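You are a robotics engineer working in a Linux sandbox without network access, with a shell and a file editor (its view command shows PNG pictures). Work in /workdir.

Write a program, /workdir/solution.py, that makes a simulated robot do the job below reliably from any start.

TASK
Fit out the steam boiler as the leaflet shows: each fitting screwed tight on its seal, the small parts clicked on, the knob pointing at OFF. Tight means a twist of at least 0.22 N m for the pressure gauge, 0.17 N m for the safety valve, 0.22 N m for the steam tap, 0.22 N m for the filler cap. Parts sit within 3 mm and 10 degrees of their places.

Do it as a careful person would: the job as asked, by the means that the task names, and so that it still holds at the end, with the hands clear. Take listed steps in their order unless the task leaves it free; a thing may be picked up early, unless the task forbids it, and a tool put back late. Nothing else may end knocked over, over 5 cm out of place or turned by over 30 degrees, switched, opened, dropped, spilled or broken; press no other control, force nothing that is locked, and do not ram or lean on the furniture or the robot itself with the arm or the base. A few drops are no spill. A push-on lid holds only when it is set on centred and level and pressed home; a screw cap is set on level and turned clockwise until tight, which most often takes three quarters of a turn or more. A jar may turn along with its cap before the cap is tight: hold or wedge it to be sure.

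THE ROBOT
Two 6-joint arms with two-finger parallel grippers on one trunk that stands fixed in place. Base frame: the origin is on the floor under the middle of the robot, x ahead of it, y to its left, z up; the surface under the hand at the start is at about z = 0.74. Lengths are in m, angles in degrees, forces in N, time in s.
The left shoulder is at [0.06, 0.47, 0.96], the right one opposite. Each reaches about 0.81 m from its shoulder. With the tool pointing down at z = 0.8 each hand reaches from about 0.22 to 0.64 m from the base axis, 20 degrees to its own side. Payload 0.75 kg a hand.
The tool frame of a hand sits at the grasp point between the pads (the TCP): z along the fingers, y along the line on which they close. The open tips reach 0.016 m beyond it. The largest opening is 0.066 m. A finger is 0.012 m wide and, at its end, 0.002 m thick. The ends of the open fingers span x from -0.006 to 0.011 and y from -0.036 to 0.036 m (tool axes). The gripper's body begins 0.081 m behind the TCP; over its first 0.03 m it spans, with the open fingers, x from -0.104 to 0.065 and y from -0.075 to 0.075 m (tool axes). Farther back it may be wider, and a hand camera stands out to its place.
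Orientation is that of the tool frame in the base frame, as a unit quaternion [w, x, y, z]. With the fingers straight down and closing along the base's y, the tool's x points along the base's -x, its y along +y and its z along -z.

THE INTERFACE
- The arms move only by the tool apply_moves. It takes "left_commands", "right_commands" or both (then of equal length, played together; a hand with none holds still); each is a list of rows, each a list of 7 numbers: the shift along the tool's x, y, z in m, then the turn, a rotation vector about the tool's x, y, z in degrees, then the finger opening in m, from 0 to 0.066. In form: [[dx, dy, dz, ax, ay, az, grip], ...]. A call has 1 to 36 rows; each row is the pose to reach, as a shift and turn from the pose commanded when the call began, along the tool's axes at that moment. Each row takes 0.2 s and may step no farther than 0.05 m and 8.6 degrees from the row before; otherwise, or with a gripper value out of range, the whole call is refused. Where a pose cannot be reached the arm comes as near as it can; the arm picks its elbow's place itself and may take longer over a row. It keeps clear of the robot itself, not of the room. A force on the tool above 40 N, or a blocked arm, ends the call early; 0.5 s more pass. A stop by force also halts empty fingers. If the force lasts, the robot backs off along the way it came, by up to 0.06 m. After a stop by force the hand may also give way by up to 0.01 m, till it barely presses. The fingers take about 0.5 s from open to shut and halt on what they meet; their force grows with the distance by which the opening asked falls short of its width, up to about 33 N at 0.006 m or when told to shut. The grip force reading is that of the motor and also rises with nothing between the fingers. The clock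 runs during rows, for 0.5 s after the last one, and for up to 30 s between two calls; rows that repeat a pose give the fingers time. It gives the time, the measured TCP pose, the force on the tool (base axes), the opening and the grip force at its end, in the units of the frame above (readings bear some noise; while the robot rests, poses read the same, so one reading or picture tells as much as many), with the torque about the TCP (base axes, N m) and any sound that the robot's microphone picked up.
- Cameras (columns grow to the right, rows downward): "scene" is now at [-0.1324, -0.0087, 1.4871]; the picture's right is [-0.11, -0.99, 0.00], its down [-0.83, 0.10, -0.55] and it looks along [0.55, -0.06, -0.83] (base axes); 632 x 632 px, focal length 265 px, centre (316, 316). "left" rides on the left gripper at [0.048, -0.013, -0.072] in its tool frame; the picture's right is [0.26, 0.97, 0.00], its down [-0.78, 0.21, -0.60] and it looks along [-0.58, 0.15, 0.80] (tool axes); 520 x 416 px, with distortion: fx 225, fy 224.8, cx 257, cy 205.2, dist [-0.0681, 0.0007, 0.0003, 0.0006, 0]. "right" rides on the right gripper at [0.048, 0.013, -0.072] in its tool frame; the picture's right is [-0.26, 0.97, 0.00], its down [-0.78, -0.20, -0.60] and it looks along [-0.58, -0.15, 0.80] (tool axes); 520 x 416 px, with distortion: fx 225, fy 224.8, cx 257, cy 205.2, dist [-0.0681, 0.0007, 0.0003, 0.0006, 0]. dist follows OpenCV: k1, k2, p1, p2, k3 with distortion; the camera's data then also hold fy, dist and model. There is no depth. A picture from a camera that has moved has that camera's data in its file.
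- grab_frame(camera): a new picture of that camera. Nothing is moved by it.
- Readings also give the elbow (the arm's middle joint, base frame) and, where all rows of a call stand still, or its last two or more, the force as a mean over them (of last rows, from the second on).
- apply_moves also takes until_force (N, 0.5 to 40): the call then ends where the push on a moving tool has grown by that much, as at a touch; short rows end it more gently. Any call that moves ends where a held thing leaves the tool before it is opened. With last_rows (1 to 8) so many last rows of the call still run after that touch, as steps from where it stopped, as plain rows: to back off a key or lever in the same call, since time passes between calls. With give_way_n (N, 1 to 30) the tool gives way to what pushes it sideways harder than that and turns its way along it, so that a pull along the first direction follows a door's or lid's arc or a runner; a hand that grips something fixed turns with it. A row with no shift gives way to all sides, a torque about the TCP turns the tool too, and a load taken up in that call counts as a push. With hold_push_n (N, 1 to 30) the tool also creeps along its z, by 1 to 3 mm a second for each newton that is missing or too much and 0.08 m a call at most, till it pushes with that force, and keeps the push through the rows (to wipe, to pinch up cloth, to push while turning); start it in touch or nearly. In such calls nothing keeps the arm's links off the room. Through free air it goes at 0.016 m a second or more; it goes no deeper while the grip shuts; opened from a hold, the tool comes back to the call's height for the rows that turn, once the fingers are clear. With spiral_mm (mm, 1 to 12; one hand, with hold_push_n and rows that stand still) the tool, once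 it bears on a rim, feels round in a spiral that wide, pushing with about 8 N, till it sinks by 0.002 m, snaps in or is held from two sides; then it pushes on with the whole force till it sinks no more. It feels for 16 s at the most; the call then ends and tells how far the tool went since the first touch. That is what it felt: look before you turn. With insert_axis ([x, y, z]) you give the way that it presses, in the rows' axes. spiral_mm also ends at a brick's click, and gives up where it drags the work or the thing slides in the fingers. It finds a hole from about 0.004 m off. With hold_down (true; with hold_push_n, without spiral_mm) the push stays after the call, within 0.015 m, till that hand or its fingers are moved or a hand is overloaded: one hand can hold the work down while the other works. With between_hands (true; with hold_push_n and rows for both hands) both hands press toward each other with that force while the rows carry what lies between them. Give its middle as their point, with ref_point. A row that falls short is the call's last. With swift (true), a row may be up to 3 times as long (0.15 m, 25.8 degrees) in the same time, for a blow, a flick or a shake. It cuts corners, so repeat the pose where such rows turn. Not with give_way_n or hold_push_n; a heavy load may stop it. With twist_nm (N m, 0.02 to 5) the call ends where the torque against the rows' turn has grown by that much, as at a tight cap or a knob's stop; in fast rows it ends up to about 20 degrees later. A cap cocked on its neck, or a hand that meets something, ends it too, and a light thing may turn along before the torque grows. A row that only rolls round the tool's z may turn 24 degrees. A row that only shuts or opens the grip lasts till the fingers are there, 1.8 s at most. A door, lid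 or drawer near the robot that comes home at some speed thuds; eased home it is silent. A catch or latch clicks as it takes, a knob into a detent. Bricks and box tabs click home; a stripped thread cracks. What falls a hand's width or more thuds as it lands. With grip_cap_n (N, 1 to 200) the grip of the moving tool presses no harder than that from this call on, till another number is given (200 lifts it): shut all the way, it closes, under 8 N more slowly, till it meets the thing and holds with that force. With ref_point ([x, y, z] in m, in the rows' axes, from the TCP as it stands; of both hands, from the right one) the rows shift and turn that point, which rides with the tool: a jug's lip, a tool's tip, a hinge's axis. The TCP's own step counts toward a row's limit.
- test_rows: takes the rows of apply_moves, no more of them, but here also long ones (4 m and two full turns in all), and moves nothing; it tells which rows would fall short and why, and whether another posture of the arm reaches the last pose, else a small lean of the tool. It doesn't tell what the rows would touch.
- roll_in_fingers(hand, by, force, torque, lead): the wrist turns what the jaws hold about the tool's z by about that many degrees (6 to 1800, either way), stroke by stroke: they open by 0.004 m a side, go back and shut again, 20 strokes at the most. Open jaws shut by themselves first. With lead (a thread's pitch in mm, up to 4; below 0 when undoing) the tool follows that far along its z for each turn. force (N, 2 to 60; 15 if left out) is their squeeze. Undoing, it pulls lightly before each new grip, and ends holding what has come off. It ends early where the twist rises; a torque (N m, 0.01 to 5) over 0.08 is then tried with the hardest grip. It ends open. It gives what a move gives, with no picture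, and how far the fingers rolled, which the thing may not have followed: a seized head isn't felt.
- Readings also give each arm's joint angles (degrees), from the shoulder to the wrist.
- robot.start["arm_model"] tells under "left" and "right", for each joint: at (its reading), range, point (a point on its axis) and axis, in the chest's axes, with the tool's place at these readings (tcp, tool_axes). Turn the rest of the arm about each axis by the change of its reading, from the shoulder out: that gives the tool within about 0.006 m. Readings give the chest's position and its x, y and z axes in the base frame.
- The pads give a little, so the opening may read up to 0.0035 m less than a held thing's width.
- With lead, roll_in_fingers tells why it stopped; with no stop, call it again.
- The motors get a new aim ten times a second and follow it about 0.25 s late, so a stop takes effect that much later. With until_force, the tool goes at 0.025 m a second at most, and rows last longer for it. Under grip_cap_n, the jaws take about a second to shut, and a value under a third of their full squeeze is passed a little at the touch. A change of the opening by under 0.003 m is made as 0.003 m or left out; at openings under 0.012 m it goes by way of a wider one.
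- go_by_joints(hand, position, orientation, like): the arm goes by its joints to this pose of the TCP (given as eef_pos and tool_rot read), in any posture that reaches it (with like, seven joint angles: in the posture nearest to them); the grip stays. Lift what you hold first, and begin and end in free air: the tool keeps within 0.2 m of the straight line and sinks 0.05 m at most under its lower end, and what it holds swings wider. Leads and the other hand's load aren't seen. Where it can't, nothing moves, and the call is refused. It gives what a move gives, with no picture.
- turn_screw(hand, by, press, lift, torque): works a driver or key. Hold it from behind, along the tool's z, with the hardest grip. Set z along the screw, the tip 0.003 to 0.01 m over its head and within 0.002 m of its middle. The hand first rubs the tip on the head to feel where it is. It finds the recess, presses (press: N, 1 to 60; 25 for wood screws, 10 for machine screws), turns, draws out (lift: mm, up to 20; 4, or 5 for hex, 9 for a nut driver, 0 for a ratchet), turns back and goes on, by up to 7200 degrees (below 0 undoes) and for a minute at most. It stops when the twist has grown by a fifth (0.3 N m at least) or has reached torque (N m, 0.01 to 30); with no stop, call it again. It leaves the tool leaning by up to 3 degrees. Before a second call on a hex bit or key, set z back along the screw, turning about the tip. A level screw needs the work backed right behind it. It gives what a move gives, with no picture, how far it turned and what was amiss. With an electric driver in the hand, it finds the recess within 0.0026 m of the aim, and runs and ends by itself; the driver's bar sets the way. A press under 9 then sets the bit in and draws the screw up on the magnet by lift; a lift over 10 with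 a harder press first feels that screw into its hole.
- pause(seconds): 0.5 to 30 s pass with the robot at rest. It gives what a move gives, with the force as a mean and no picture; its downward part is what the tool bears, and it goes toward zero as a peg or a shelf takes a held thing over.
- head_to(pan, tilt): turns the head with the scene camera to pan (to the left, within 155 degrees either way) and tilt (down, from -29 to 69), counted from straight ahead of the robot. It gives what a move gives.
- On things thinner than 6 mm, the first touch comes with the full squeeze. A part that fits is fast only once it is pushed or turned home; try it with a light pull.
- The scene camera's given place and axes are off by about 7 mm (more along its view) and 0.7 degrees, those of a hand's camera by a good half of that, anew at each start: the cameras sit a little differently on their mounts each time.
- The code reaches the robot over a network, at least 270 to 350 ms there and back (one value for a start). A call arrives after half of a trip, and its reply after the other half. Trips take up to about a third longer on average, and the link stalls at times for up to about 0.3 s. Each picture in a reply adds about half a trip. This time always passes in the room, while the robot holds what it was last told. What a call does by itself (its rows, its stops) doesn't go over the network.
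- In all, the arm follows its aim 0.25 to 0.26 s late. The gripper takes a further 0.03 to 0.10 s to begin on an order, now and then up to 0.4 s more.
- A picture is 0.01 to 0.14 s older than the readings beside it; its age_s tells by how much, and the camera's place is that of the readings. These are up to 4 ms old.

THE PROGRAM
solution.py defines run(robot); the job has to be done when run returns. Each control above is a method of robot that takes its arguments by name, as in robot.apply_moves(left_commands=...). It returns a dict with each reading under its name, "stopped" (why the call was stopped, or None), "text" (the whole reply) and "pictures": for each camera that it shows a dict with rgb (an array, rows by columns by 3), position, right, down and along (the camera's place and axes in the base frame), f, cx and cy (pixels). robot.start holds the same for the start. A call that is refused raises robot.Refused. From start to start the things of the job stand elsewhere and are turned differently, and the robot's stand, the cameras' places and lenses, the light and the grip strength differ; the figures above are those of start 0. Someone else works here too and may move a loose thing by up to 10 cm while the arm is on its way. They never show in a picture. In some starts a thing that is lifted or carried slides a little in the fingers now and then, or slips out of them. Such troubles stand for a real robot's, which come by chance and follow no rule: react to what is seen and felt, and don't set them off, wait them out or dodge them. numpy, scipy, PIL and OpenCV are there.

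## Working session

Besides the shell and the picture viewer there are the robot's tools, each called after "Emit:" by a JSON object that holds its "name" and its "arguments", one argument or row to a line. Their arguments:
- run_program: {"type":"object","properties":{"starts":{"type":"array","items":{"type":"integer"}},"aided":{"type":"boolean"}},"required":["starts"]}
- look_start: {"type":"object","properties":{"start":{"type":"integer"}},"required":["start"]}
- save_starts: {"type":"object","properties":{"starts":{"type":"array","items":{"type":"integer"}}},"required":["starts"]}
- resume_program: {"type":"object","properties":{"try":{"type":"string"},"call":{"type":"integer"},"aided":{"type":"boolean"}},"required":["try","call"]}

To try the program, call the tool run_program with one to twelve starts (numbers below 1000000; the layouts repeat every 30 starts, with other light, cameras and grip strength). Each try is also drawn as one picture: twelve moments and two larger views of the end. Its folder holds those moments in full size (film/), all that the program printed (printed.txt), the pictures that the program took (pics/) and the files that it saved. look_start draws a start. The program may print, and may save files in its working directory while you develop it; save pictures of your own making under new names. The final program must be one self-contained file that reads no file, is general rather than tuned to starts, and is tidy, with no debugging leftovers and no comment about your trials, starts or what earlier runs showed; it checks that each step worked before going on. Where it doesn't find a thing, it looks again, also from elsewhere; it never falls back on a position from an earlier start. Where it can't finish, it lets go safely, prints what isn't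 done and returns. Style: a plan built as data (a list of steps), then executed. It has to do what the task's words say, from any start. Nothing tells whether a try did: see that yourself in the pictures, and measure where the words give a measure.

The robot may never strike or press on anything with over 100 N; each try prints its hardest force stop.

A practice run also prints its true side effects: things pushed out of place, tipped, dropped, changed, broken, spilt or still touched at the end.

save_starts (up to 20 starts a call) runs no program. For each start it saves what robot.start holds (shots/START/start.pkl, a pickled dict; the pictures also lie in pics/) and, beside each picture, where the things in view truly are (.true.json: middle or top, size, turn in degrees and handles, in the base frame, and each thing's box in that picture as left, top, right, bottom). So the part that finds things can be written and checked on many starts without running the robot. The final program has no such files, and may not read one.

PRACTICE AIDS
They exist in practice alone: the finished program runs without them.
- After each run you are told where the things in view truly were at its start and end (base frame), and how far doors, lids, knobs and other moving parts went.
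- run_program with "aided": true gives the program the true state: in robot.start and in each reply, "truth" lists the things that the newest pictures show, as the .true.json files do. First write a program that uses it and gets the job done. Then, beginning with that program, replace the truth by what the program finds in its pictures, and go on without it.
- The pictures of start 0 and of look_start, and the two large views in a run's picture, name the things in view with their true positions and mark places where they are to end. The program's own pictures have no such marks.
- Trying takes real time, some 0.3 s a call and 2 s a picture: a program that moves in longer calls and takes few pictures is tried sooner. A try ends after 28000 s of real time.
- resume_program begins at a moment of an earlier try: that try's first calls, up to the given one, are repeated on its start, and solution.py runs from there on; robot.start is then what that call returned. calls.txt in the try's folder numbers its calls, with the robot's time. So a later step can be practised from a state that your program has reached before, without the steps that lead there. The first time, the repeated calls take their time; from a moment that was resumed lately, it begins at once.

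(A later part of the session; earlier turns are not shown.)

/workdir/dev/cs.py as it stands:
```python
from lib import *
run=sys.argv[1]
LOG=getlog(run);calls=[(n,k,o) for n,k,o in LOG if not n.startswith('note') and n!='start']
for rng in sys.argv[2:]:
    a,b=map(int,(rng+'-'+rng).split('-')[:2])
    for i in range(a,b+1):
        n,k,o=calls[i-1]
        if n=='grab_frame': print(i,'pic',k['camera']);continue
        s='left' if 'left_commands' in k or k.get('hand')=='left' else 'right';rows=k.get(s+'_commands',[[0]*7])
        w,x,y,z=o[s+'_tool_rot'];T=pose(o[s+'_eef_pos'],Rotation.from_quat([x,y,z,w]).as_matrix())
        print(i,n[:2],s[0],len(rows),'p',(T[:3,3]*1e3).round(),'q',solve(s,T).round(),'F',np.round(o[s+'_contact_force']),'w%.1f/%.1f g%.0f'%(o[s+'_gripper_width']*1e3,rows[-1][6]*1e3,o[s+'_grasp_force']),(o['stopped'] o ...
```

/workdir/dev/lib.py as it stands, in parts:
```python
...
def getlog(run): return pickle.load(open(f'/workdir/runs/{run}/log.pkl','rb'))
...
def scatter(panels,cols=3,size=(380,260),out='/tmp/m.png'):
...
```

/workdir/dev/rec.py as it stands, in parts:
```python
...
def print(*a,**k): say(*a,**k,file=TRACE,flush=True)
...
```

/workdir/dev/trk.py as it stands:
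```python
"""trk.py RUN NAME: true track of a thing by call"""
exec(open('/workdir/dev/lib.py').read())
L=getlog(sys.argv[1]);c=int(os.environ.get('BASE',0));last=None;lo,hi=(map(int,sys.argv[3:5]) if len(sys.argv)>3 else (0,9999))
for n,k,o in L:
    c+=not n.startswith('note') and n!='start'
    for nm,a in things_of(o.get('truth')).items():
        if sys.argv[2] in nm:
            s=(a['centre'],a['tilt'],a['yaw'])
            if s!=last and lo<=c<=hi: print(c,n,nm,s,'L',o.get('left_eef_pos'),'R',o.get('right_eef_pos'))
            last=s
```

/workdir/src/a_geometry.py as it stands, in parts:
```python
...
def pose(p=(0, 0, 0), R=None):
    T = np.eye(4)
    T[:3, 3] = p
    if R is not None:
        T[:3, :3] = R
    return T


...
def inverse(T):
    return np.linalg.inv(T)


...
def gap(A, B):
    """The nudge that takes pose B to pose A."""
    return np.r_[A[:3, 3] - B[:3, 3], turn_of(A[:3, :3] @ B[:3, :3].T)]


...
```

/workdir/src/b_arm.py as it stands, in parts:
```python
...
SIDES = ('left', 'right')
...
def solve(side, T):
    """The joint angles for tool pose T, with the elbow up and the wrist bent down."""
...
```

```bash
cd /workdir/dev; cat > t81.py <<'E'
from lib import *
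S=[]
for run in ['071_start79','071_start69','071_start65','071_start70']:
    S+=[k for n,k,o in getlog(run) if n=='note:servo']
pan=[]
for j in range(6):
    x=[];y=[];x2=[];y2=[]
    for a,b in zip(S,S[1:]):
        if a['h']!=b['h'] or not(a['ok'] and b['ok']) or len(b['aims'])>1 or np.abs(b['aim0']-a['aim']).max()>1e-6: continue
        da=(b['aim']-b['aim0'])[j];dr=(b['read']-b['read0'])[j];pr=(a['read']-a['read0'])[j]
        if abs(da)<.8 and abs(pr)>.05: x.append(da*np.sign(pr));y.append(np.clip(dr*np.sign(pr),-1,1))
    pan.append(('j%d dread vs daim (prev dir +)'%(j+1),x,y))
scatter(pan,3,(420,330))
E
python3 t81.py
```

```text
(no output)
```

View /tmp/m.png

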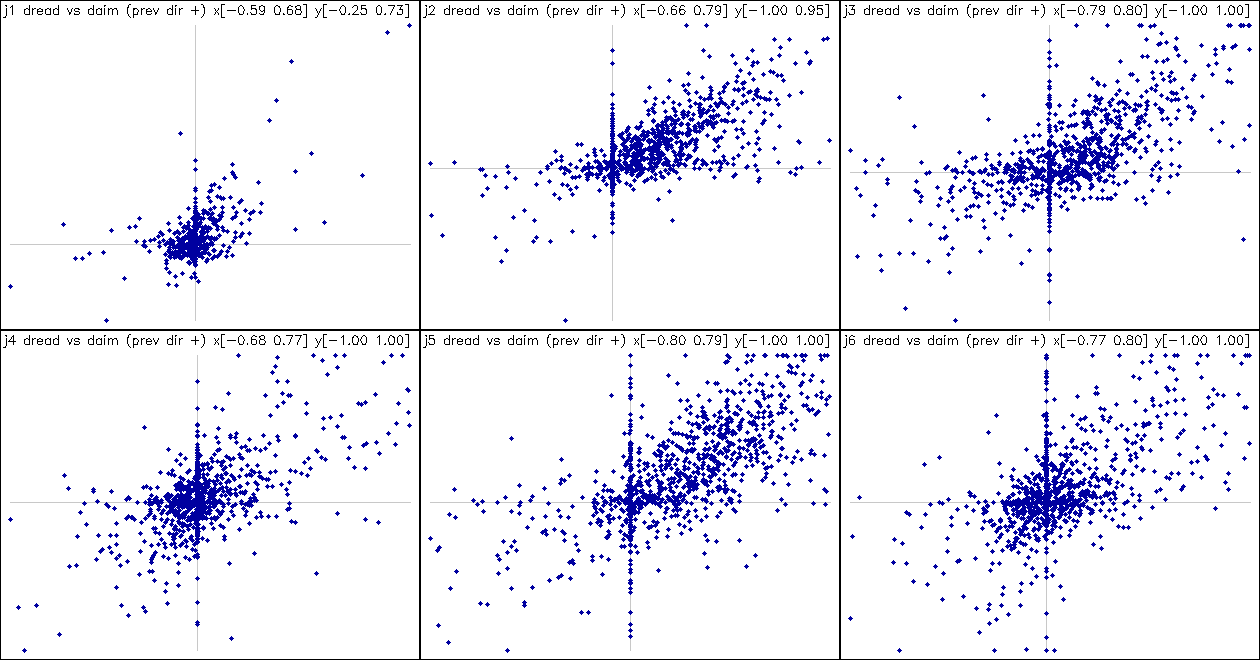

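```bash
cd /workdir/dev; cat > t82.py <<'E'
from lib import *
Z=[];O=[]
for run in ['071_start79','071_start69','071_start65','071_start70']:
    C=[(n,k,o) for n,k,o in getlog(run) if not n.startswith('note') and 'left_eef_pos' in o]
    for (n0,k0,a),(n,k,b) in zip(C,C[1:]):
        if n!='apply_moves': continue
        for s in SIDES:
            def T(o): w,x,y,z=o[s+'_tool_rot'];return pose(o[s+'_eef_pos'],Rotation.from_quat([x,y,z,w]).as_matrix())
            key=[x for x in a if x.startswith(s) and 'joint' in x and 'allow' not in x][0]
            rows=k.get(s+'_commands');r=np.r_[gap(T(b),T(a))*[1e3,1e3,1e3,1,1,1],np.array(b[key])-a[key],solve(s,T(b))-solve(s,T(a))]
            if rows is None: O.append(r)
            elif np.abs(np.array(rows)[:,:6]).max()<1e-6 and abs(rows[0][6]-a[s+'_gripper_width'])<.02: Z.append(r)
print(key,a[key],a['left_tool_rot'],a['left_eef_pos'])
for nm,A in(('zero',Z),('other arm',O)):
    A=np.array(A);print(nm,len(A));print(' p68',np.quantile(np.abs(A),.68,axis=0));print(' p95',np.quantile(np.abs(A),.95,axis=0))
print(np.array(Z)[20:40,:13])
E
python3 t82.py
```

```text
right_joint angles [12.6, -21.9, 0.0, 111.9, -2.4, 88.8, -1.4] [0.005, 0.125, 0.992, 0.002] [0.3039, 0.4194, 1.0581]
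zero 116
 p68 [0.5  0.5  0.4  0.14 0.18 0.25 0.   0.1  0.   0.1  0.2  0.3  0.3  0.05 0.08 0.13 0.21 0.25 0.31]
 p95 [1.12 1.1  3.18 0.29 0.49 0.89 0.1  0.35 0.   0.62 0.43 0.8  1.03 0.12 0.37 0.7  0.47 0.81 1.02]
other arm 1903
 p68 [0. 0. 0. 0. 0. 0. 0. 0. 0. 0. 0. 0. 0. 0. 0. 0. 0. 0. 0.]
 p95 [0.1  0.1  0.   0.   0.   0.   0.   0.   0.   0.   0.   0.   0.   0.02 0.02 0.02 0.   0.01 0.02]
[[ 0.2  -0.8   1.2  -0.09 -0.28 -0.85  0.    0.1   0.   -0.4   0.1   0.3  -0.9 ]
 [-0.2  -1.    1.4  -0.15  0.17 -0.7  -0.1   0.2   0.   -0.5   0.4   0.5  -0.6 ]
 [-0.3  -0.2   0.7   0.18  0.23 -0.46  0.    0.3   0.   -0.8   0.    0.8  -0.3 ]
 [-0.5  -1.3   0.2  -0.18  0.07 -1.18  0.    0.3   0.   -0.7   0.4   0.7  -1.1 ]
 [-0.5  -0.3   0.6   0.09  0.18 -1.04 -0.1   0.5   0.   -1.    0.    1.1  -0.7 ]
 [-1.1  -0.6   0.3  -0.23  0.02 -1.    0.    0.2   0.   -0.3   0.4   0.5  -1.1 ]
 [ 0.7  -0.5   0.6  -0.17 -0.2  -0.87  0.    0.2   0.   -0.5   0.1   0.3  -1.  ]
 [ 0.5   0.2   0.8   0.34  0.03 -0.59  0.    0.3   0.   -0.7   0.    0.9  -0.5 ]
 [ 0.2   0.7   0.8   0.24 -0.17 -1.12  0.    0.2   0.   -0.5  -0.2   0.6  -1.  ]
 [ 0.   -0.3   0.   -0.2   0.05  0.39  0.    0.    0.    0.1   0.   -0.1   0.3 ]
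 [ 0.    0.    0.    0.    0.    0.    0.    0.    0.    0.    0.    0.    0.  ]
 [ 0.1   0.4   0.    0.14  0.09 -0.11  0.    0.    0.    0.   -0.1   0.    0.  ]
 [ 0.7  -0.7   0.1  -0.02 -0.23 -0.25  0.1   0.    0.    0.    0.   -0.2  -0.2 ]
 [ 0.2   0.   -0.8   0.08  0.08 -0.    0.    0.    0.    0.1   0.   -0.1   0.  ]
 [ 0.    0.    0.    0.    0.    0.    0.    0.    0.    0.    0.    0.    0.  ]
 [ 0.5   0.2   0.    0.    0.    0.    0.    0.1   0.   -0.1  -0.1   0.    0.  ]
 [ 0.   -0.1  -0.1   0.    0.    0.    0.    0.    0.   -0.1   0.1   0.    0.  ]
 [-0.7  -0.6   0.   -0.06  0.14 -0.23  0.    0.    0.    0.    0.3   0.   -0.4 ]
 [-3.9   4.2   0.5   0.26  0.18  0.23  0.5  -0.1   0.    0.    0.3   0.1   0.2 ]
 [ 0.5   0.1  -0.2  -0.03 -0.15  0.04  0.    0.    0.    0.    0.   -0.2  -0.1 ]]
```

```bash
cd /workdir/dev; cat > t83.py <<'E'
from lib import *
D=[]
for run in ['071_start79','071_start69']:
    L=getlog(run);last=None;M={}
    for n,k,o in L:
        if n.startswith('note'): continue
        if 'left_eef_pos' in o and n!='grab_frame': last=o;lk=k
        for s,p in o.get('pictures',{}).items():
            if s=='scene': continue
            C=pose(p['position'],np.array([p['right'],p['down'],p['along']]).T);w,x,y,z=last[s+'_tool_rot'];T=pose(last[s+'_eef_pos'],Rotation.from_quat([x,y,z,w]).as_matrix())
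            M.setdefault(s,inverse(T)@C)
            if n=='grab_frame': D.append(np.r_[gap(C@inverse(M[s]),T)*[1e3,1e3,1e3,1,1,1],len(lk.get(s+'_commands',[]))]);keys=list(o),p
D=np.array(D);print(keys)
for nm,A in(('short',D[D[:,6]==1]),('long',D[D[:,6]>1])): print(nm,len(A),np.quantile(np.abs(A),[.68,.95],axis=0))
E
python3 t83.py
```

```text
(['stopped', 'text', 'taken', 'truth', 'pictures'], {'position': array([0.46, 0.04, 0.95]), 'right': array([-0.18,  0.97, -0.14]), 'down': array([0.24, 0.18, 0.96]), 'along': array([ 0.96,  0.14, -0.26]), 'f': 225.0, 'cx': 257.0, 'cy': 205.2, 'fy': 224.8, 'dist': array([-0.07,  0.  ,  0.  ,  0.  ,  0.  ]), 'model': 'radial', 'age_s': 0.03})
short 34 [[0.2  0.24 0.21 0.09 0.1  0.08 1.  ]
 [0.39 0.53 1.07 0.16 0.14 0.15 1.  ]]
long 152 [[ 0.34  0.35  0.53  0.1   0.13  0.12 15.  ]
 [ 1.12  1.03  1.32  0.28  0.27  0.29 26.45]]
```

```bash
cd /workdir/dev; python3 cs.py 071_start61 120-126 138-162 | cut -c1-150; python3 trk.py 071_start61 'tap' 125 200 | cut -c1-120; for r in 60:127 64:215 65:136 70:158 76:123 37:135; do python3 - <<E
from lib import *
r,c='$r'.split(':');C=[(n,k,o) for n,k,o in getlog('071_start'+r) if not n.startswith('note') and n!='start']
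for i in range(int(c)-22,int(c)):
    n,k,o=C[i]
    for s in SIDES:
        if s+'_commands' in k and k[s+'_commands'][-1][6]==0 and 'grip_cap_n' in k: print(r,i+1,o[s+'_gripper_width'],o[s+'_grasp_force'])
E
done
```

```text
120 ap r 1 p [ 412. -329.  752.] q [  32.   31.  142. -151.   42.   13.] F [-10.  -6.  24.] w23.7/0.0 g33 
121 ap r 1 p [ 414. -328.  752.] q [  32.   32.  142. -151.   43.   13.] F [-14.  -7.  34.] w23.7/0.0 g33 
122 ap r 1 p [ 416. -327.  752.] q [  32.   32.  142. -151.   43.   13.] F [-12.  -8.  32.] w23.7/0.0 g33 
123 ap r 1 p [ 416. -326.  752.] q [  32.   32.  142. -151.   43.   13.] F [-10.  -4.  37.] w23.7/0.0 g33 
124 ap r 2 p [ 417. -322.  754.] q [  32.   32.  141. -152.   43.   13.] F [1. 1. 2.] w32.6/32.5 g0 in row 1 (right hand): the force on the tool passe
125 ap r 5 p [ 419. -319.  794.] q [  32.   22.  143. -148.   36.    8.] F [  7.   4. -14.] w32.9/32.5 g0 
126 go r 1 p [ 419. -319.  794.] q [  32.   22.  143. -148.   36.    8.] F [ 5.  4. -2.] w32.9/0.0 g0 
138 ap r 1 p [ 679. -109.  776.] q [ 25.  66.  48.  49.  25. -99.] F [7. 1. 8.] w41.8/41.5 g0 
139 ap r 2 p [ 679. -109.  775.] q [  25.   66.   48.   49.   25. -100.] F [-12.  -6.  11.] w27.4/0.0 g32 
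140 ap r 15 p [ 675. -110.  801.] q [ 25.  62.  50.  45.  27. -95.] F [ 22.   9. -13.] w27.4/0.0 g33 
141 pic right
142 ap r 27 p [ 461. -447.  807.] q [-18.  57.  78.  50. 105. -64.] F [-14.   4.   6.] w27.4/0.0 g33 
143 pic right
144 ap r 5 p [ 465. -448.  799.] q [-18.  61.  73.  50. 107. -59.] F [14. -5. -1.] w27.4/0.0 g33 in row 5 (right hand): the force on the tool passed i
145 ap r 1 p [ 465. -447.  799.] q [-18.  61.  74.  50. 107. -60.] F [15. -5. -2.] w27.4/0.0 g32 
146 ap r 10 p [ 460. -447.  832.] q [-18.  55.  78.  51. 108. -58.] F [ 16.  -4. -13.] w27.4/0.0 g33 
147 go r 1 p [ 460. -447.  832.] q [-18.  55.  78.  50. 108. -58.] F [ 1. -2. -2.] w27.4/0.0 g33 
148 ap r 1 p [ 461. -447.  807.] q [-18.  59.  76.  50. 107. -62.] F [-15.   6.   6.] w27.4/0.0 g33 
149 ap r 6 p [ 465. -447.  799.] q [-18.  61.  74.  51. 107. -60.] F [ 0. -0.  4.] w27.4/0.0 g33 in row 6 (right hand): the force on the tool passed i
150 ap r 1 p [ 465. -447.  799.] q [-18.  61.  74.  51. 107. -60.] F [ 0. -1.  4.] w27.4/0.0 g34 
151 ap r 10 p [ 460. -447.  833.] q [-18.  55.  77.  51. 109. -58.] F [ 16.  -4. -12.] w27.4/0.0 g33 
152 go r 1 p [ 460. -447.  833.] q [-18.  55.  77.  51. 109. -58.] F [ 1. -1. -2.] w27.4/0.0 g33 
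153 ap r 1 p [ 462. -447.  807.] q [-18.  59.  75.  50. 107. -62.] F [-14.   6.   5.] w27.4/0.0 g33 
154 ap r 6 p [ 465. -447.  798.] q [-18.  61.  74.  50. 107. -60.] F [ 5. -2.  3.] w27.4/0.0 g33 in row 6 (right hand): the force on the tool passed i
155 ap r 1 p [ 465. -447.  798.] q [-18.  61.  74.  50. 107. -60.] F [ 9. -3.  2.] w27.4/0.0 g33 
156 ap r 10 p [ 460. -446.  833.] q [-18.  55.  78.  51. 108. -59.] F [ 16.  -6. -13.] w27.4/0.0 g33 
157 go r 1 p [ 460. -446.  833.] q [-18.  55.  78.  51. 108. -59.] F [ 2. -1. -2.] w27.4/0.0 g33 
158 ap r 1 p [ 462. -448.  807.] q [-18.  59.  75.  50. 107. -62.] F [-14.   6.   7.] w27.4/0.0 g33 
159 ap r 5 p [ 465. -447.  799.] q [-18.  61.  73.  50. 107. -59.] F [ 2. -1.  3.] w27.4/0.0 g33 in row 5 (right hand): the force on the tool passed i
160 go r 1 p [ 465. -447.  799.] q [-18.  61.  73.  50. 107. -59.] F [ 1. -0.  0.] w27.4/0.0 g33 
161 ap r 14 p [ 299. -406. 1061.] q [ 11. -22. 112.   5.  89.   1.] F [12.  2.  5.] w27.4/0.0 g33 
162 go l 1 p [ 286.  427. 1062.] q [-11. -22. 112.   0.  94.   3.] F [ 2. -1.  0.] w65.9/0.0 g0 
130 apply_moves steam tap ([0.674, -0.067, 0.752], 90, 177.0) L [0.2859, 0.4268, 1.062] R [0.6808, -0.1096, 0.7936]
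132 apply_moves steam tap ([0.675, -0.065, 0.751], 95, -178.0) L [0.2859, 0.4268, 1.062] R [0.6771, -0.11, 0.7794]
139 apply_moves steam tap ([0.676, -0.063, 0.754], 84, 171.0) L [0.286, 0.4268, 1.062] R [0.6792, -0.1092, 0.775]
140 apply_moves steam tap ([0.672, -0.064, 0.779], 85, 172.0) L [0.286, 0.4268, 1.062] R [0.675, -0.1104, 0.8011]
142 apply_moves steam tap ([0.452, -0.406, 0.8], 95, 135.0) L [0.286, 0.4268, 1.062] R [0.4607, -0.447, 0.8067]
143 grab_frame steam tap ([0.452, -0.406, 0.799], 95, 136.0) L None R None
144 apply_moves steam tap ([0.456, -0.406, 0.792], 97, 125.0) L [0.286, 0.4268, 1.062] R [0.4649, -0.4475, 0.7988]
146 apply_moves steam tap ([0.451, -0.405, 0.825], 97, 125.0) L [0.286, 0.4268, 1.062] R [0.4598, -0.4468, 0.8323]
148 apply_moves steam tap ([0.452, -0.406, 0.8], 95, 133.0) L [0.286, 0.4268, 1.062] R [0.4614, -0.447, 0.8069]
149 apply_moves steam tap ([0.456, -0.406, 0.792], 97, 127.0) L [0.286, 0.4268, 1.062] R [0.4649, -0.4472, 0.799]
151 apply_moves steam tap ([0.452, -0.405, 0.826], 97, 125.0) L [0.286, 0.4268, 1.062] R [0.4601, -0.4466, 0.8334]
152 go_by_joints steam tap ([0.451, -0.405, 0.826], 97, 125.0) L [0.286, 0.4268, 1.062] R [0.4597, -0.4466, 0.8334]
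153 apply_moves steam tap ([0.453, -0.406, 0.8], 95, 133.0) L [0.286, 0.4268, 1.062] R [0.4618, -0.4473, 0.8071]
154 apply_moves steam tap ([0.456, -0.406, 0.792], 97, 126.0) L [0.286, 0.4268, 1.0621] R [0.4651, -0.4471, 0.7985]
156 apply_moves steam tap ([0.451, -0.405, 0.825], 97, 126.0) L [0.286, 0.4268, 1.0621] R [0.4599, -0.4464, 0.8328]
158 apply_moves steam tap ([0.453, -0.406, 0.8], 95, 133.0) L [0.286, 0.4268, 1.0621] R [0.4616, -0.4476, 0.8069]
159 apply_moves steam tap ([0.456, -0.406, 0.792], 97, 125.0) L [0.286, 0.4268, 1.0621] R [0.4647, -0.4474, 0.7987]
161 apply_moves steam tap ([0.318, -0.403, 1.03], 122, 102.0) L [0.286, 0.4267, 1.0621] R [0.2993, -0.4065, 1.0613]
173 apply_moves steam tap ([0.318, -0.404, 1.03], 122, 102.0) L [0.5814, 0.3828, 0.7668] R [0.2992, -0.4064, 1.0613]
174 apply_moves steam tap ([0.318, -0.403, 1.03], 122, 102.0) L [0.5814, 0.3826, 0.7669] R [0.2992, -0.4064, 1.0613]
60 119 0.0278 32.0
64 206 0.0274 33.0
65 126 0.0275 30.6
70 149 0.0276 33.3
76 114 0.0274 33.2
37 124 0.0304 32.8
```

```bash
cd /workdir; wc src/*.py dev/rec.py dev/hlp.py; cat src/a_geometry.py src/b_arm.py
```

```text
   109    400   2866 src/a_geometry.py
   279   1790  13968 src/b_arm.py
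   132    861   5932 src/c_space.py
   131    805   6759 src/d_solids.py
   211   1594  11945 src/e_vision.py
   187   1544  11756 src/f_things.py
   337   2308  19280 src/g_world.py
   102    571   5345 src/h_moves.py
   169   1251  10130 src/i_grasps.py
   267   1498  13703 src/j_hands.py
   255   1615  13951 src/k_mates.py
    25    201   1619 src/l_plan.py
    93    404   7310 dev/rec.py
    22    116   1340 dev/hlp.py
  2319  14958 125904 total
import re
from collections import namedtuple
from contextlib import suppress
from functools import cached_property

import cv2
import numpy as np
from scipy.spatial import ConvexHull
from scipy.spatial.transform import Rotation

# ---------------------------------------------------------------------------- rigid geometry
# Poses are 4x4 matrices, lengths are in metres and angles in degrees.

MM = 0.001
UP = np.array([0.0, 0.0, 1.0])
norm = np.linalg.norm


def unit(v):
    return np.asarray(v, float) / np.maximum(norm(v, axis=-1, keepdims=True), 1e-12)


def ramp(value, low, high):
    return np.clip((value - low) / (high - low), 0, 1)


def turn(vector):
    return Rotation.from_rotvec(np.radians(vector)).as_matrix()


def turn_of(R):
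    return Rotation.from_matrix(R).as_rotvec(degrees=True)


def pose(p=(0, 0, 0), R=None):
    T = np.eye(4)
    T[:3, 3] = p
    if R is not None:
        T[:3, :3] = R
    return T


def identities(shape):
    return np.tile(np.eye(4), shape + (1, 1))


def rot(axis, angle):
    """The turn about the axis 'x', 'y' or 'z'; an array of angles gives an array of poses."""
    i, j = {'x': (1, 2), 'y': (2, 0), 'z': (0, 1)}[axis]
    T = identities(np.shape(angle))
    T[..., i, i] = T[..., j, j] = np.cos(np.radians(angle))
    T[..., j, i] = np.sin(np.radians(angle))
    T[..., i, j] = -T[..., j, i]
    return T


def shift(x=0.0, y=0.0, z=0.0):
    T = identities(np.broadcast(x, y, z).shape)
    T[..., 0, 3], T[..., 1, 3], T[..., 2, 3] = x, y, z
    return T


def above(T, height):
    return shift(z=height) @ T


def inverse(T):
    return np.linalg.inv(T)


def apply(T, points):
    points = np.asarray(points, float)
    if points.ndim == 1:
        return T[..., :3, :3] @ points + T[..., :3, 3]
    return points @ np.swapaxes(T[..., :3, :3], -1, -2) + T[..., None, :3, 3]


def nudge(T, x, centre=None):
    """T shifted by x[:3] and turned by x[3:] about a centre, all in the outer frame."""
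    x = np.asarray(x, float)
    centre = T[:3, 3] if centre is None else centre
    move = identities(x.shape[:-1])
    move[..., :3, :3] = turn(x[..., 3:6])
    move[..., :3, 3] = centre + x[..., :3] - move[..., :3, :3] @ centre
    return move @ T


def gap(A, B):
    """The nudge that takes pose B to pose A."""
    return np.r_[A[:3, 3] - B[:3, 3], turn_of(A[:3, :3] @ B[:3, :3].T)]


def between(A, B, step=0.006, swing=3.0):
    """Poses along the straight way from A to B, both included."""
    x = gap(B, A)
    count = int(max(norm(x[:3]) / step, norm(x[3:]) / swing)) + 2
    return nudge(A, np.linspace(0, 1, count)[:, None] * x)


def wrap(angle, period=360.0):
    return (angle + period / 2) % period - period / 2


def heading(v):
    return np.degrees(np.arctan2(v[..., 1], v[..., 0]))


def angle_between(a, b):
    return np.degrees(np.arccos(np.clip((unit(a) * unit(b)).sum(-1), -1, 1)))


# ---------------------------------------------------------------------------- the arms
# Joints: waist, shoulder, elbow, forearm roll, wrist pitch, wrist roll.

SIDES = ('left', 'right')
SIGN = {'left': 1, 'right': -1}
SHOULDER = {side: np.array([0.06, 0.47 * SIGN[side], 0.96]) for side in SIDES}
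UPPER_ARM, CRANK, FOREARM, HAND = np.hypot(0.3, 0.06), np.degrees(np.arctan2(0.06, 0.3)), 0.3, 0.2
LOWEST = np.array([-110, -70, 27, -160, 15, -168.0])
HIGHEST = np.array([110, 68, 165, 160, 119, 168.0])
STIFFNESS = np.array([120, 200, 400, 58, 200, 20.0])  # N m per radian
WIDE = 0.066
TIP = np.array([0.0043, 0.0, 0.016])
RUB_LINES = np.array([0, 0, 0.7, 1.3, 1.9, 2.5, 3, 1.5, 0, -0.7, -1.3, -1.9, -2.5, -3, -3]) * MM


class Trouble(Exception):
    """A step went otherwise than planned."""


class Hopeless(Trouble):
    """A trouble that another try would not mend."""


def forward(side, q):
    """The tool pose at joint angles q."""
    q = np.moveaxis(np.asarray(q, float), -1, 0)
    return (shift(*SHOULDER[side]) @ rot('z', q[0]) @ rot('y', q[1]) @ shift(0.06, 0, 0.3) @ rot('y', q[2])
            @ shift(z=FOREARM) @ rot('z', q[3]) @ rot('y', q[4]) @ rot('z', q[5]) @ shift(z=HAND))


def solve(side, T):
    """The joint angles for tool pose T, with the elbow up and the wrist bent down."""
    wrist = T[..., :3, 3] - HAND * T[..., :3, 2] - SHOULDER[side]
    cosine = ((wrist ** 2).sum(-1) - UPPER_ARM ** 2 - FOREARM ** 2) / (2 * UPPER_ARM * FOREARM)
    bend = np.arccos(np.clip(cosine, -1, 1))
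    pitch = np.arctan2(norm(wrist[..., :2], axis=-1), wrist[..., 2]) \
        - np.arctan2(FOREARM * np.sin(bend), UPPER_ARM + FOREARM * np.cos(bend))
    waist, shoulder, elbow = heading(wrist), np.degrees(pitch) - CRANK, np.degrees(bend) + CRANK
    M = rot('y', -shoulder - elbow) @ rot('z', -waist) @ T
    return np.stack([waist, shoulder, elbow, heading(M[..., :2, 2]), angle_between(M[..., :3, 2], UP),
                     heading(M[..., 2, :2] * [-1, 1])], -1)


def slack(q):
    """Degrees left to the nearest working limit of a joint; negative beyond one."""
    return np.minimum(q - LOWEST, HIGHEST - q).min(-1)


def jacobian(side, q, point):
    """How a point on the tool shifts, and the tool turns, for a degree of each joint."""
    T = forward(side, np.vstack([q, q + 0.01 * np.eye(6)])) @ pose(point)
    return np.stack([gap(moved, T[0]) * 100 for moved in T[1:]], 1)


def nominal_mount(side):
    s = SIGN[side]
    axes = np.array([[0.2572 * s, 0.9663, 0], [-0.7755, 0.2064 * s, -0.5966], [-0.5765, 0.1534 * s, 0.8026]])
    return pose([0.048, -0.013 * s, -0.072], Rotation.from_matrix(axes.T).as_matrix())


def servo_model(q):
    """How far each joint sags from its aim, and how far friction makes it trail."""
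    _, shoulder, elbow, roll, pitch, _ = np.moveaxis(np.radians(q), -1, 0)
    sine, cosine = np.sin(shoulder + elbow), np.cos(shoulder + elbow)
    upper, fore, one = 0.06 * np.cos(shoulder) + 0.3 * np.sin(shoulder), 0.3 * sine, np.ones(np.shape(roll))
    hand = HAND * (sine * np.cos(pitch) + cosine * np.sin(pitch) * np.cos(roll))
    sag = [0 * one, 0.03 + 3.83 * upper + 2.31 * fore + 1.71 * hand, -0.35 + 2.43 * fore + 0.19 * hand,
           -2.7 * HAND * sine * np.sin(pitch) * np.sin(roll), 1.2 * hand, 0 * one]
    friction = [0.12 * one, 0.5 + 1.46 * upper + 1.36 * fore + 0.51 * hand, 0.05 + 1.68 * fore - 1.92 * hand,
                0.2 * one, 0.3 * one, 0.25 * one]
    return np.stack(sag, -1), np.stack(friction, -1)


class Arm:
    """One arm: what it was told, what it reads, and where it truly is."""

    def __init__(self, robot, side, pair):
        self.robot, self.side, self.pair = robot, side, pair
        self.offset = np.zeros(6)
        self.mount, self.stand = nominal_mount(side), np.eye(4)
        self.aim, self.in_step = None, False
        self.lean = np.zeros(6)
        self.grip = self.spread = WIDE
        self.held = self.grasp = self.in_hand = None
        self.clicks = 0
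        self.take_reading(robot.start)

    def take_reading(self, reply):
        w, x, y, z = reply[self.side + '_tool_rot']
        read = pose(reply[self.side + '_eef_pos'], Rotation.from_quat([x, y, z, w]).as_matrix())
        self.read = solve(self.side, read)
        self.width = reply[self.side + '_gripper_width']
        self.force, self.torque = (np.array(reply[self.side + name]) for name in ('_contact_force', '_ft_torque'))
        self.stop, self.reply = reply['stopped'] or '', reply
        self.in_step &= not self.stop  # a stop of either arm resets what both were told
        self.clicks += bool(re.search('heard.*(snap|click)', reply['text']))

    def call(self, control, **arguments):
        try:
            reply = getattr(self.robot, control)(**arguments)
        except self.robot.Refused as refusal:
            raise Trouble(f'the {self.side} arm refused a move: {refusal}') from refusal
        for arm in self.pair.values():
            arm.take_reading(reply)

    @property
    def cradling(self):
        return self.held is not None and self.grasp.hold.loose

    @property
    def q(self):
        return self.read + self.offset

    @property
    def tool(self):
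        return self.tool_at(self.q)

    def tool_at(self, q):
        return self.stand @ forward(self.side, q)

    def joints_for(self, T):
        return solve(self.side, inverse(self.stand) @ T)

    def jump(self, q):
        """Goes by the joints through free air, which also makes the commanded pose known."""
        aim = q - self.offset - servo_model(q)[0]
        T = forward(self.side, aim)
        x, y, z, w = Rotation.from_matrix(T[:3, :3]).as_quat()
        like = np.insert(aim * [-SIGN[self.side], 1, 1, -SIGN[self.side], 1, -SIGN[self.side]], 2, 0)
        self.call('go_by_joints', hand=self.side, position=T[:3, 3].tolist(), orientation=[w, x, y, z],
                  like=like.tolist())
        self.aim, self.in_step, self.lean = aim, True, np.zeros(6)

    def command(self, aims, pace=1.0, wait=0, **options):
        """Plays a path of commanded joint angles; pace is the share of the top speed."""
        aims = np.vstack([self.aim, aims])
        T = forward(self.side, aims)
        swing = Rotation.from_matrix(np.swapaxes(T[:-1, :3, :3], 1, 2) @ T[1:, :3, :3]).magnitude()
        lengths = np.maximum.reduce([norm(np.diff(T[:, :3, 3], axis=0), axis=1) / 0.042, np.degrees(swing) / 7.6,
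                                     np.abs(np.diff(aims, axis=0)).max(1) / 10]) / pace
        clock = np.r_[0, np.cumsum(lengths + 1e-9)]
        ticks = np.linspace(0, clock[-1], int(clock[-1]) + 2)[1:]
        aims = np.stack([np.interp(ticks, clock, joint) for joint in aims.T], 1)
        aims = np.vstack([aims, np.tile(aims[-1], (wait, 1))])
        while len(aims):
            steps = inverse(forward(self.side, self.aim)) @ forward(self.side, aims[:36])
            turns = turn_of(steps[:, :3, :3])
            count = 1 + int(np.cumprod(norm(np.diff(turns, axis=0), axis=1) < 8.5).sum())
            rows = np.c_[steps[:, :3, 3], turns, np.full(len(steps), self.grip)][:count]
            lead = self.aim - self.read
            self.call('apply_moves', **{self.side + '_commands': rows.tolist()}, **options)
            if self.cradling and 'left the tool' in self.stop:  # a cradled ring rattles between the pads
                row = re.search(r'row (\d+)', self.stop)
                aims, lean = aims[min(int(row[1]) if row else count, len(aims) - 1):], self.lean
                self.jump(self.q)
                self.lean = lean
            elif self.stop or 'out of reach' in self.reply['text']:
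                self.aim = self.read + (-servo_model(self.q)[0] if self.stop else np.clip(lead, -2, 2))
                self.in_step = False
                return False
            else:
                self.aim, aims = aims[count - 1], aims[count:]
        return True

    def insist(self, went):
        if not went:
            raise Trouble(f'the {self.side} arm was stopped: {self.stop or "out of reach"}')

    def follow(self, path, **options):
        """Leads the joints along a path of true angles, allowing for their sag and friction."""
        path = np.vstack([self.q, path])
        leans = [self.lean]
        for step in np.diff(path, axis=0):
            leans.append(np.clip(leans[-1] + step / 0.2, -1, 1))
        path, leans = np.insert(path, 1, path[0], 0), np.insert(leans, 1, leans[1], 0)
        sag, friction = servo_model(path)
        aims = path - self.offset - sag + 0.85 * friction * leans
        aims += (self.aim - aims[0]) * np.exp(-norm(path - path[0], axis=1, keepdims=True) / 40)
        self.lean = leans[-1]
        return self.command(aims[1:], **options)

    def slide(self, T, **options):
        """Moves the tool along a straight line."""
        path = self.joints_for(between(self.tool, T)[1:])
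        if slack(path).min() < -5:
            raise Trouble('the arm cannot reach that far')
        return self.follow(path, **options)

    def bear(self, T, point, force):
        """Aims at T, and beyond it by as much as makes a point on the tool push straight down with this force."""
        q = self.joints_for(T)
        sag, friction = servo_model(q)
        torques = np.degrees(jacobian(self.side, self.q, point)[:3]).T @ (-UP * force)
        lead = np.degrees(torques / STIFFNESS) + 0.85 * friction * np.eye(6)[1]
        return self.command([q - self.offset - sag + lead], pace=0.15)

    def relax(self):
        """Makes the arm carry just its own weight where it is."""
        self.lean = np.zeros(6)
        self.command([self.read - servo_model(self.q)[0]], pace=0.3)

    def step_down(self, error, drop, point):
        """Sinks by a small step, which keeps the sticking shoulder sliding one way, and takes out most of
        what a point on the tool is off sideways."""
        aim = self.tool_at(self.aim)
        step = error * [0.6, 0.6, 0, 0.4, 0.4, 0.4] - drop * np.eye(6)[2]
        aim = self.joints_for(nudge(aim, step, apply(aim, point)))
        if drop > 0 and aim[1] > self.aim[1]:
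            sag, friction = servo_model(self.q)
            aim[1] += max(0, (self.read - sag + 0.85 * friction - self.aim)[1])
            self.lean[1] = 1
        self.insist(self.command([aim]))

    def twist(self, T):
        """The torque on the hand about the axis of pose T, with the joints' friction in it."""
        return (self.torque + np.cross(self.tool[:3, 3] - T[:3, 3], self.force)) @ T[:3, 2]

    def error(self, T, point):
        return gap(T @ pose(point), self.tool @ pose(point))

    def home_in(self, T, point, across=0.6 * MM):
        """Comes down on T till a point on the tool is no farther off sideways than that, or a few steps at that
        height have not got it there."""
        heights = []
        while len(heights) < 14 and np.sum(np.less(heights, 3 * MM)) < 5:
            error = self.error(T, point)
            heights.append(-error[2])
            if heights[-1] < MM and norm(error[:2]) < across:
                return True
            if heights[-1] > 3 * MM and len(heights) > 3 and heights[-4] - heights[-1] < 1.2 * MM:
                raise Trouble(f'something is in the way of the {self.side} hand')
            self.step_down(error, np.clip(-0.65 * error[2], 0, (6 if error[2] < -0.012 else 3.5) * MM), point)
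        return False

    def sink(self, T, point, patience=3):
        """Sinks toward T till it is there or bears lightly on something; returns the height left."""
        heights = [-self.error(T, point)[2]]
        while heights[-1] > 0.5 * MM and (len(heights) <= patience or heights[-1 - patience] - heights[-1] > 1.5 * MM):
            self.step_down(self.error(T, point), 2.5 * MM, point)
            heights.append(-self.error(T, point)[2])
        return heights[-1]

    def rub(self, T, point):
        """Rubs a point on the tool to and fro over T, line by line, till it drops; returns T moved to that place.
        The shoulder stays as it is, and so does its light push."""
        along = unit(self.tool[:3, 1] * [1, 1, 0])
        axes, weights = np.array([np.cross(along, UP), along]), np.array([5000] * 3 + [1] * 3)
        moves = (np.linalg.pinv(weights[:, None] * jacobian(self.side, self.q, point) * [1, 0, 1, 1, 1, 1]) * weights)[:, :3]
        first = error = self.error(T, point)
        aim, lag, play = self.aim + moves @ (first[:3] * [1, 1, 0]), 0.0, np.array([2.5, -2.5]) * MM
        for i, line in enumerate(RUB_LINES):
            wanted = np.array([line, (-1) ** i * 3 * MM])
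            self.insist(self.command([aim + moves @ axes.T @ (wanted + [lag, play[i % 2]])], pace=0.06))
            error = self.error(T, point)
            self.report_rub(axes @ -error[:3], first[2] - error[2])
            if error[2] - first[2] > 1.6 * MM:
                break
            short = wanted + axes @ error[:3]
            lag, play[i % 2] = np.clip([lag + 0.6 * short[0], play[i % 2] + short[1]], -0.009, 0.009)
        self.insist(self.command([aim - moves @ (error[:3] * [1, 1, 0])], pace=0.1))
        return pose(-error[:3] * [1, 1, 0]) @ T

    def push(self, T, point, hardest, enough=99):
        """Pushes down ever harder, till there is a click or it bears at T with enough force; returns the height
        left."""
        force, clicks, counter = 3, self.clicks, np.zeros(3)
        left = self.sink(T, point)
        while force <= hardest and self.clicks == clicks:
            went = self.bear(pose(counter) @ above(T, left - 0.002), point, force)
            error = self.error(T, point)[:3]
            before, left, counter = left, -error[2], np.clip(counter + error * [0.7, 0.7, 0], -0.005, 0.005)
            self.report_press(force, T, point)
            if not went or left < -2.5 * MM or left < 0.7 * MM and before - left < 0.3 * MM and force >= enough:
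                break
            force += 3 * (before - left < 2.5 * MM)
        self.relax()
        return left
```

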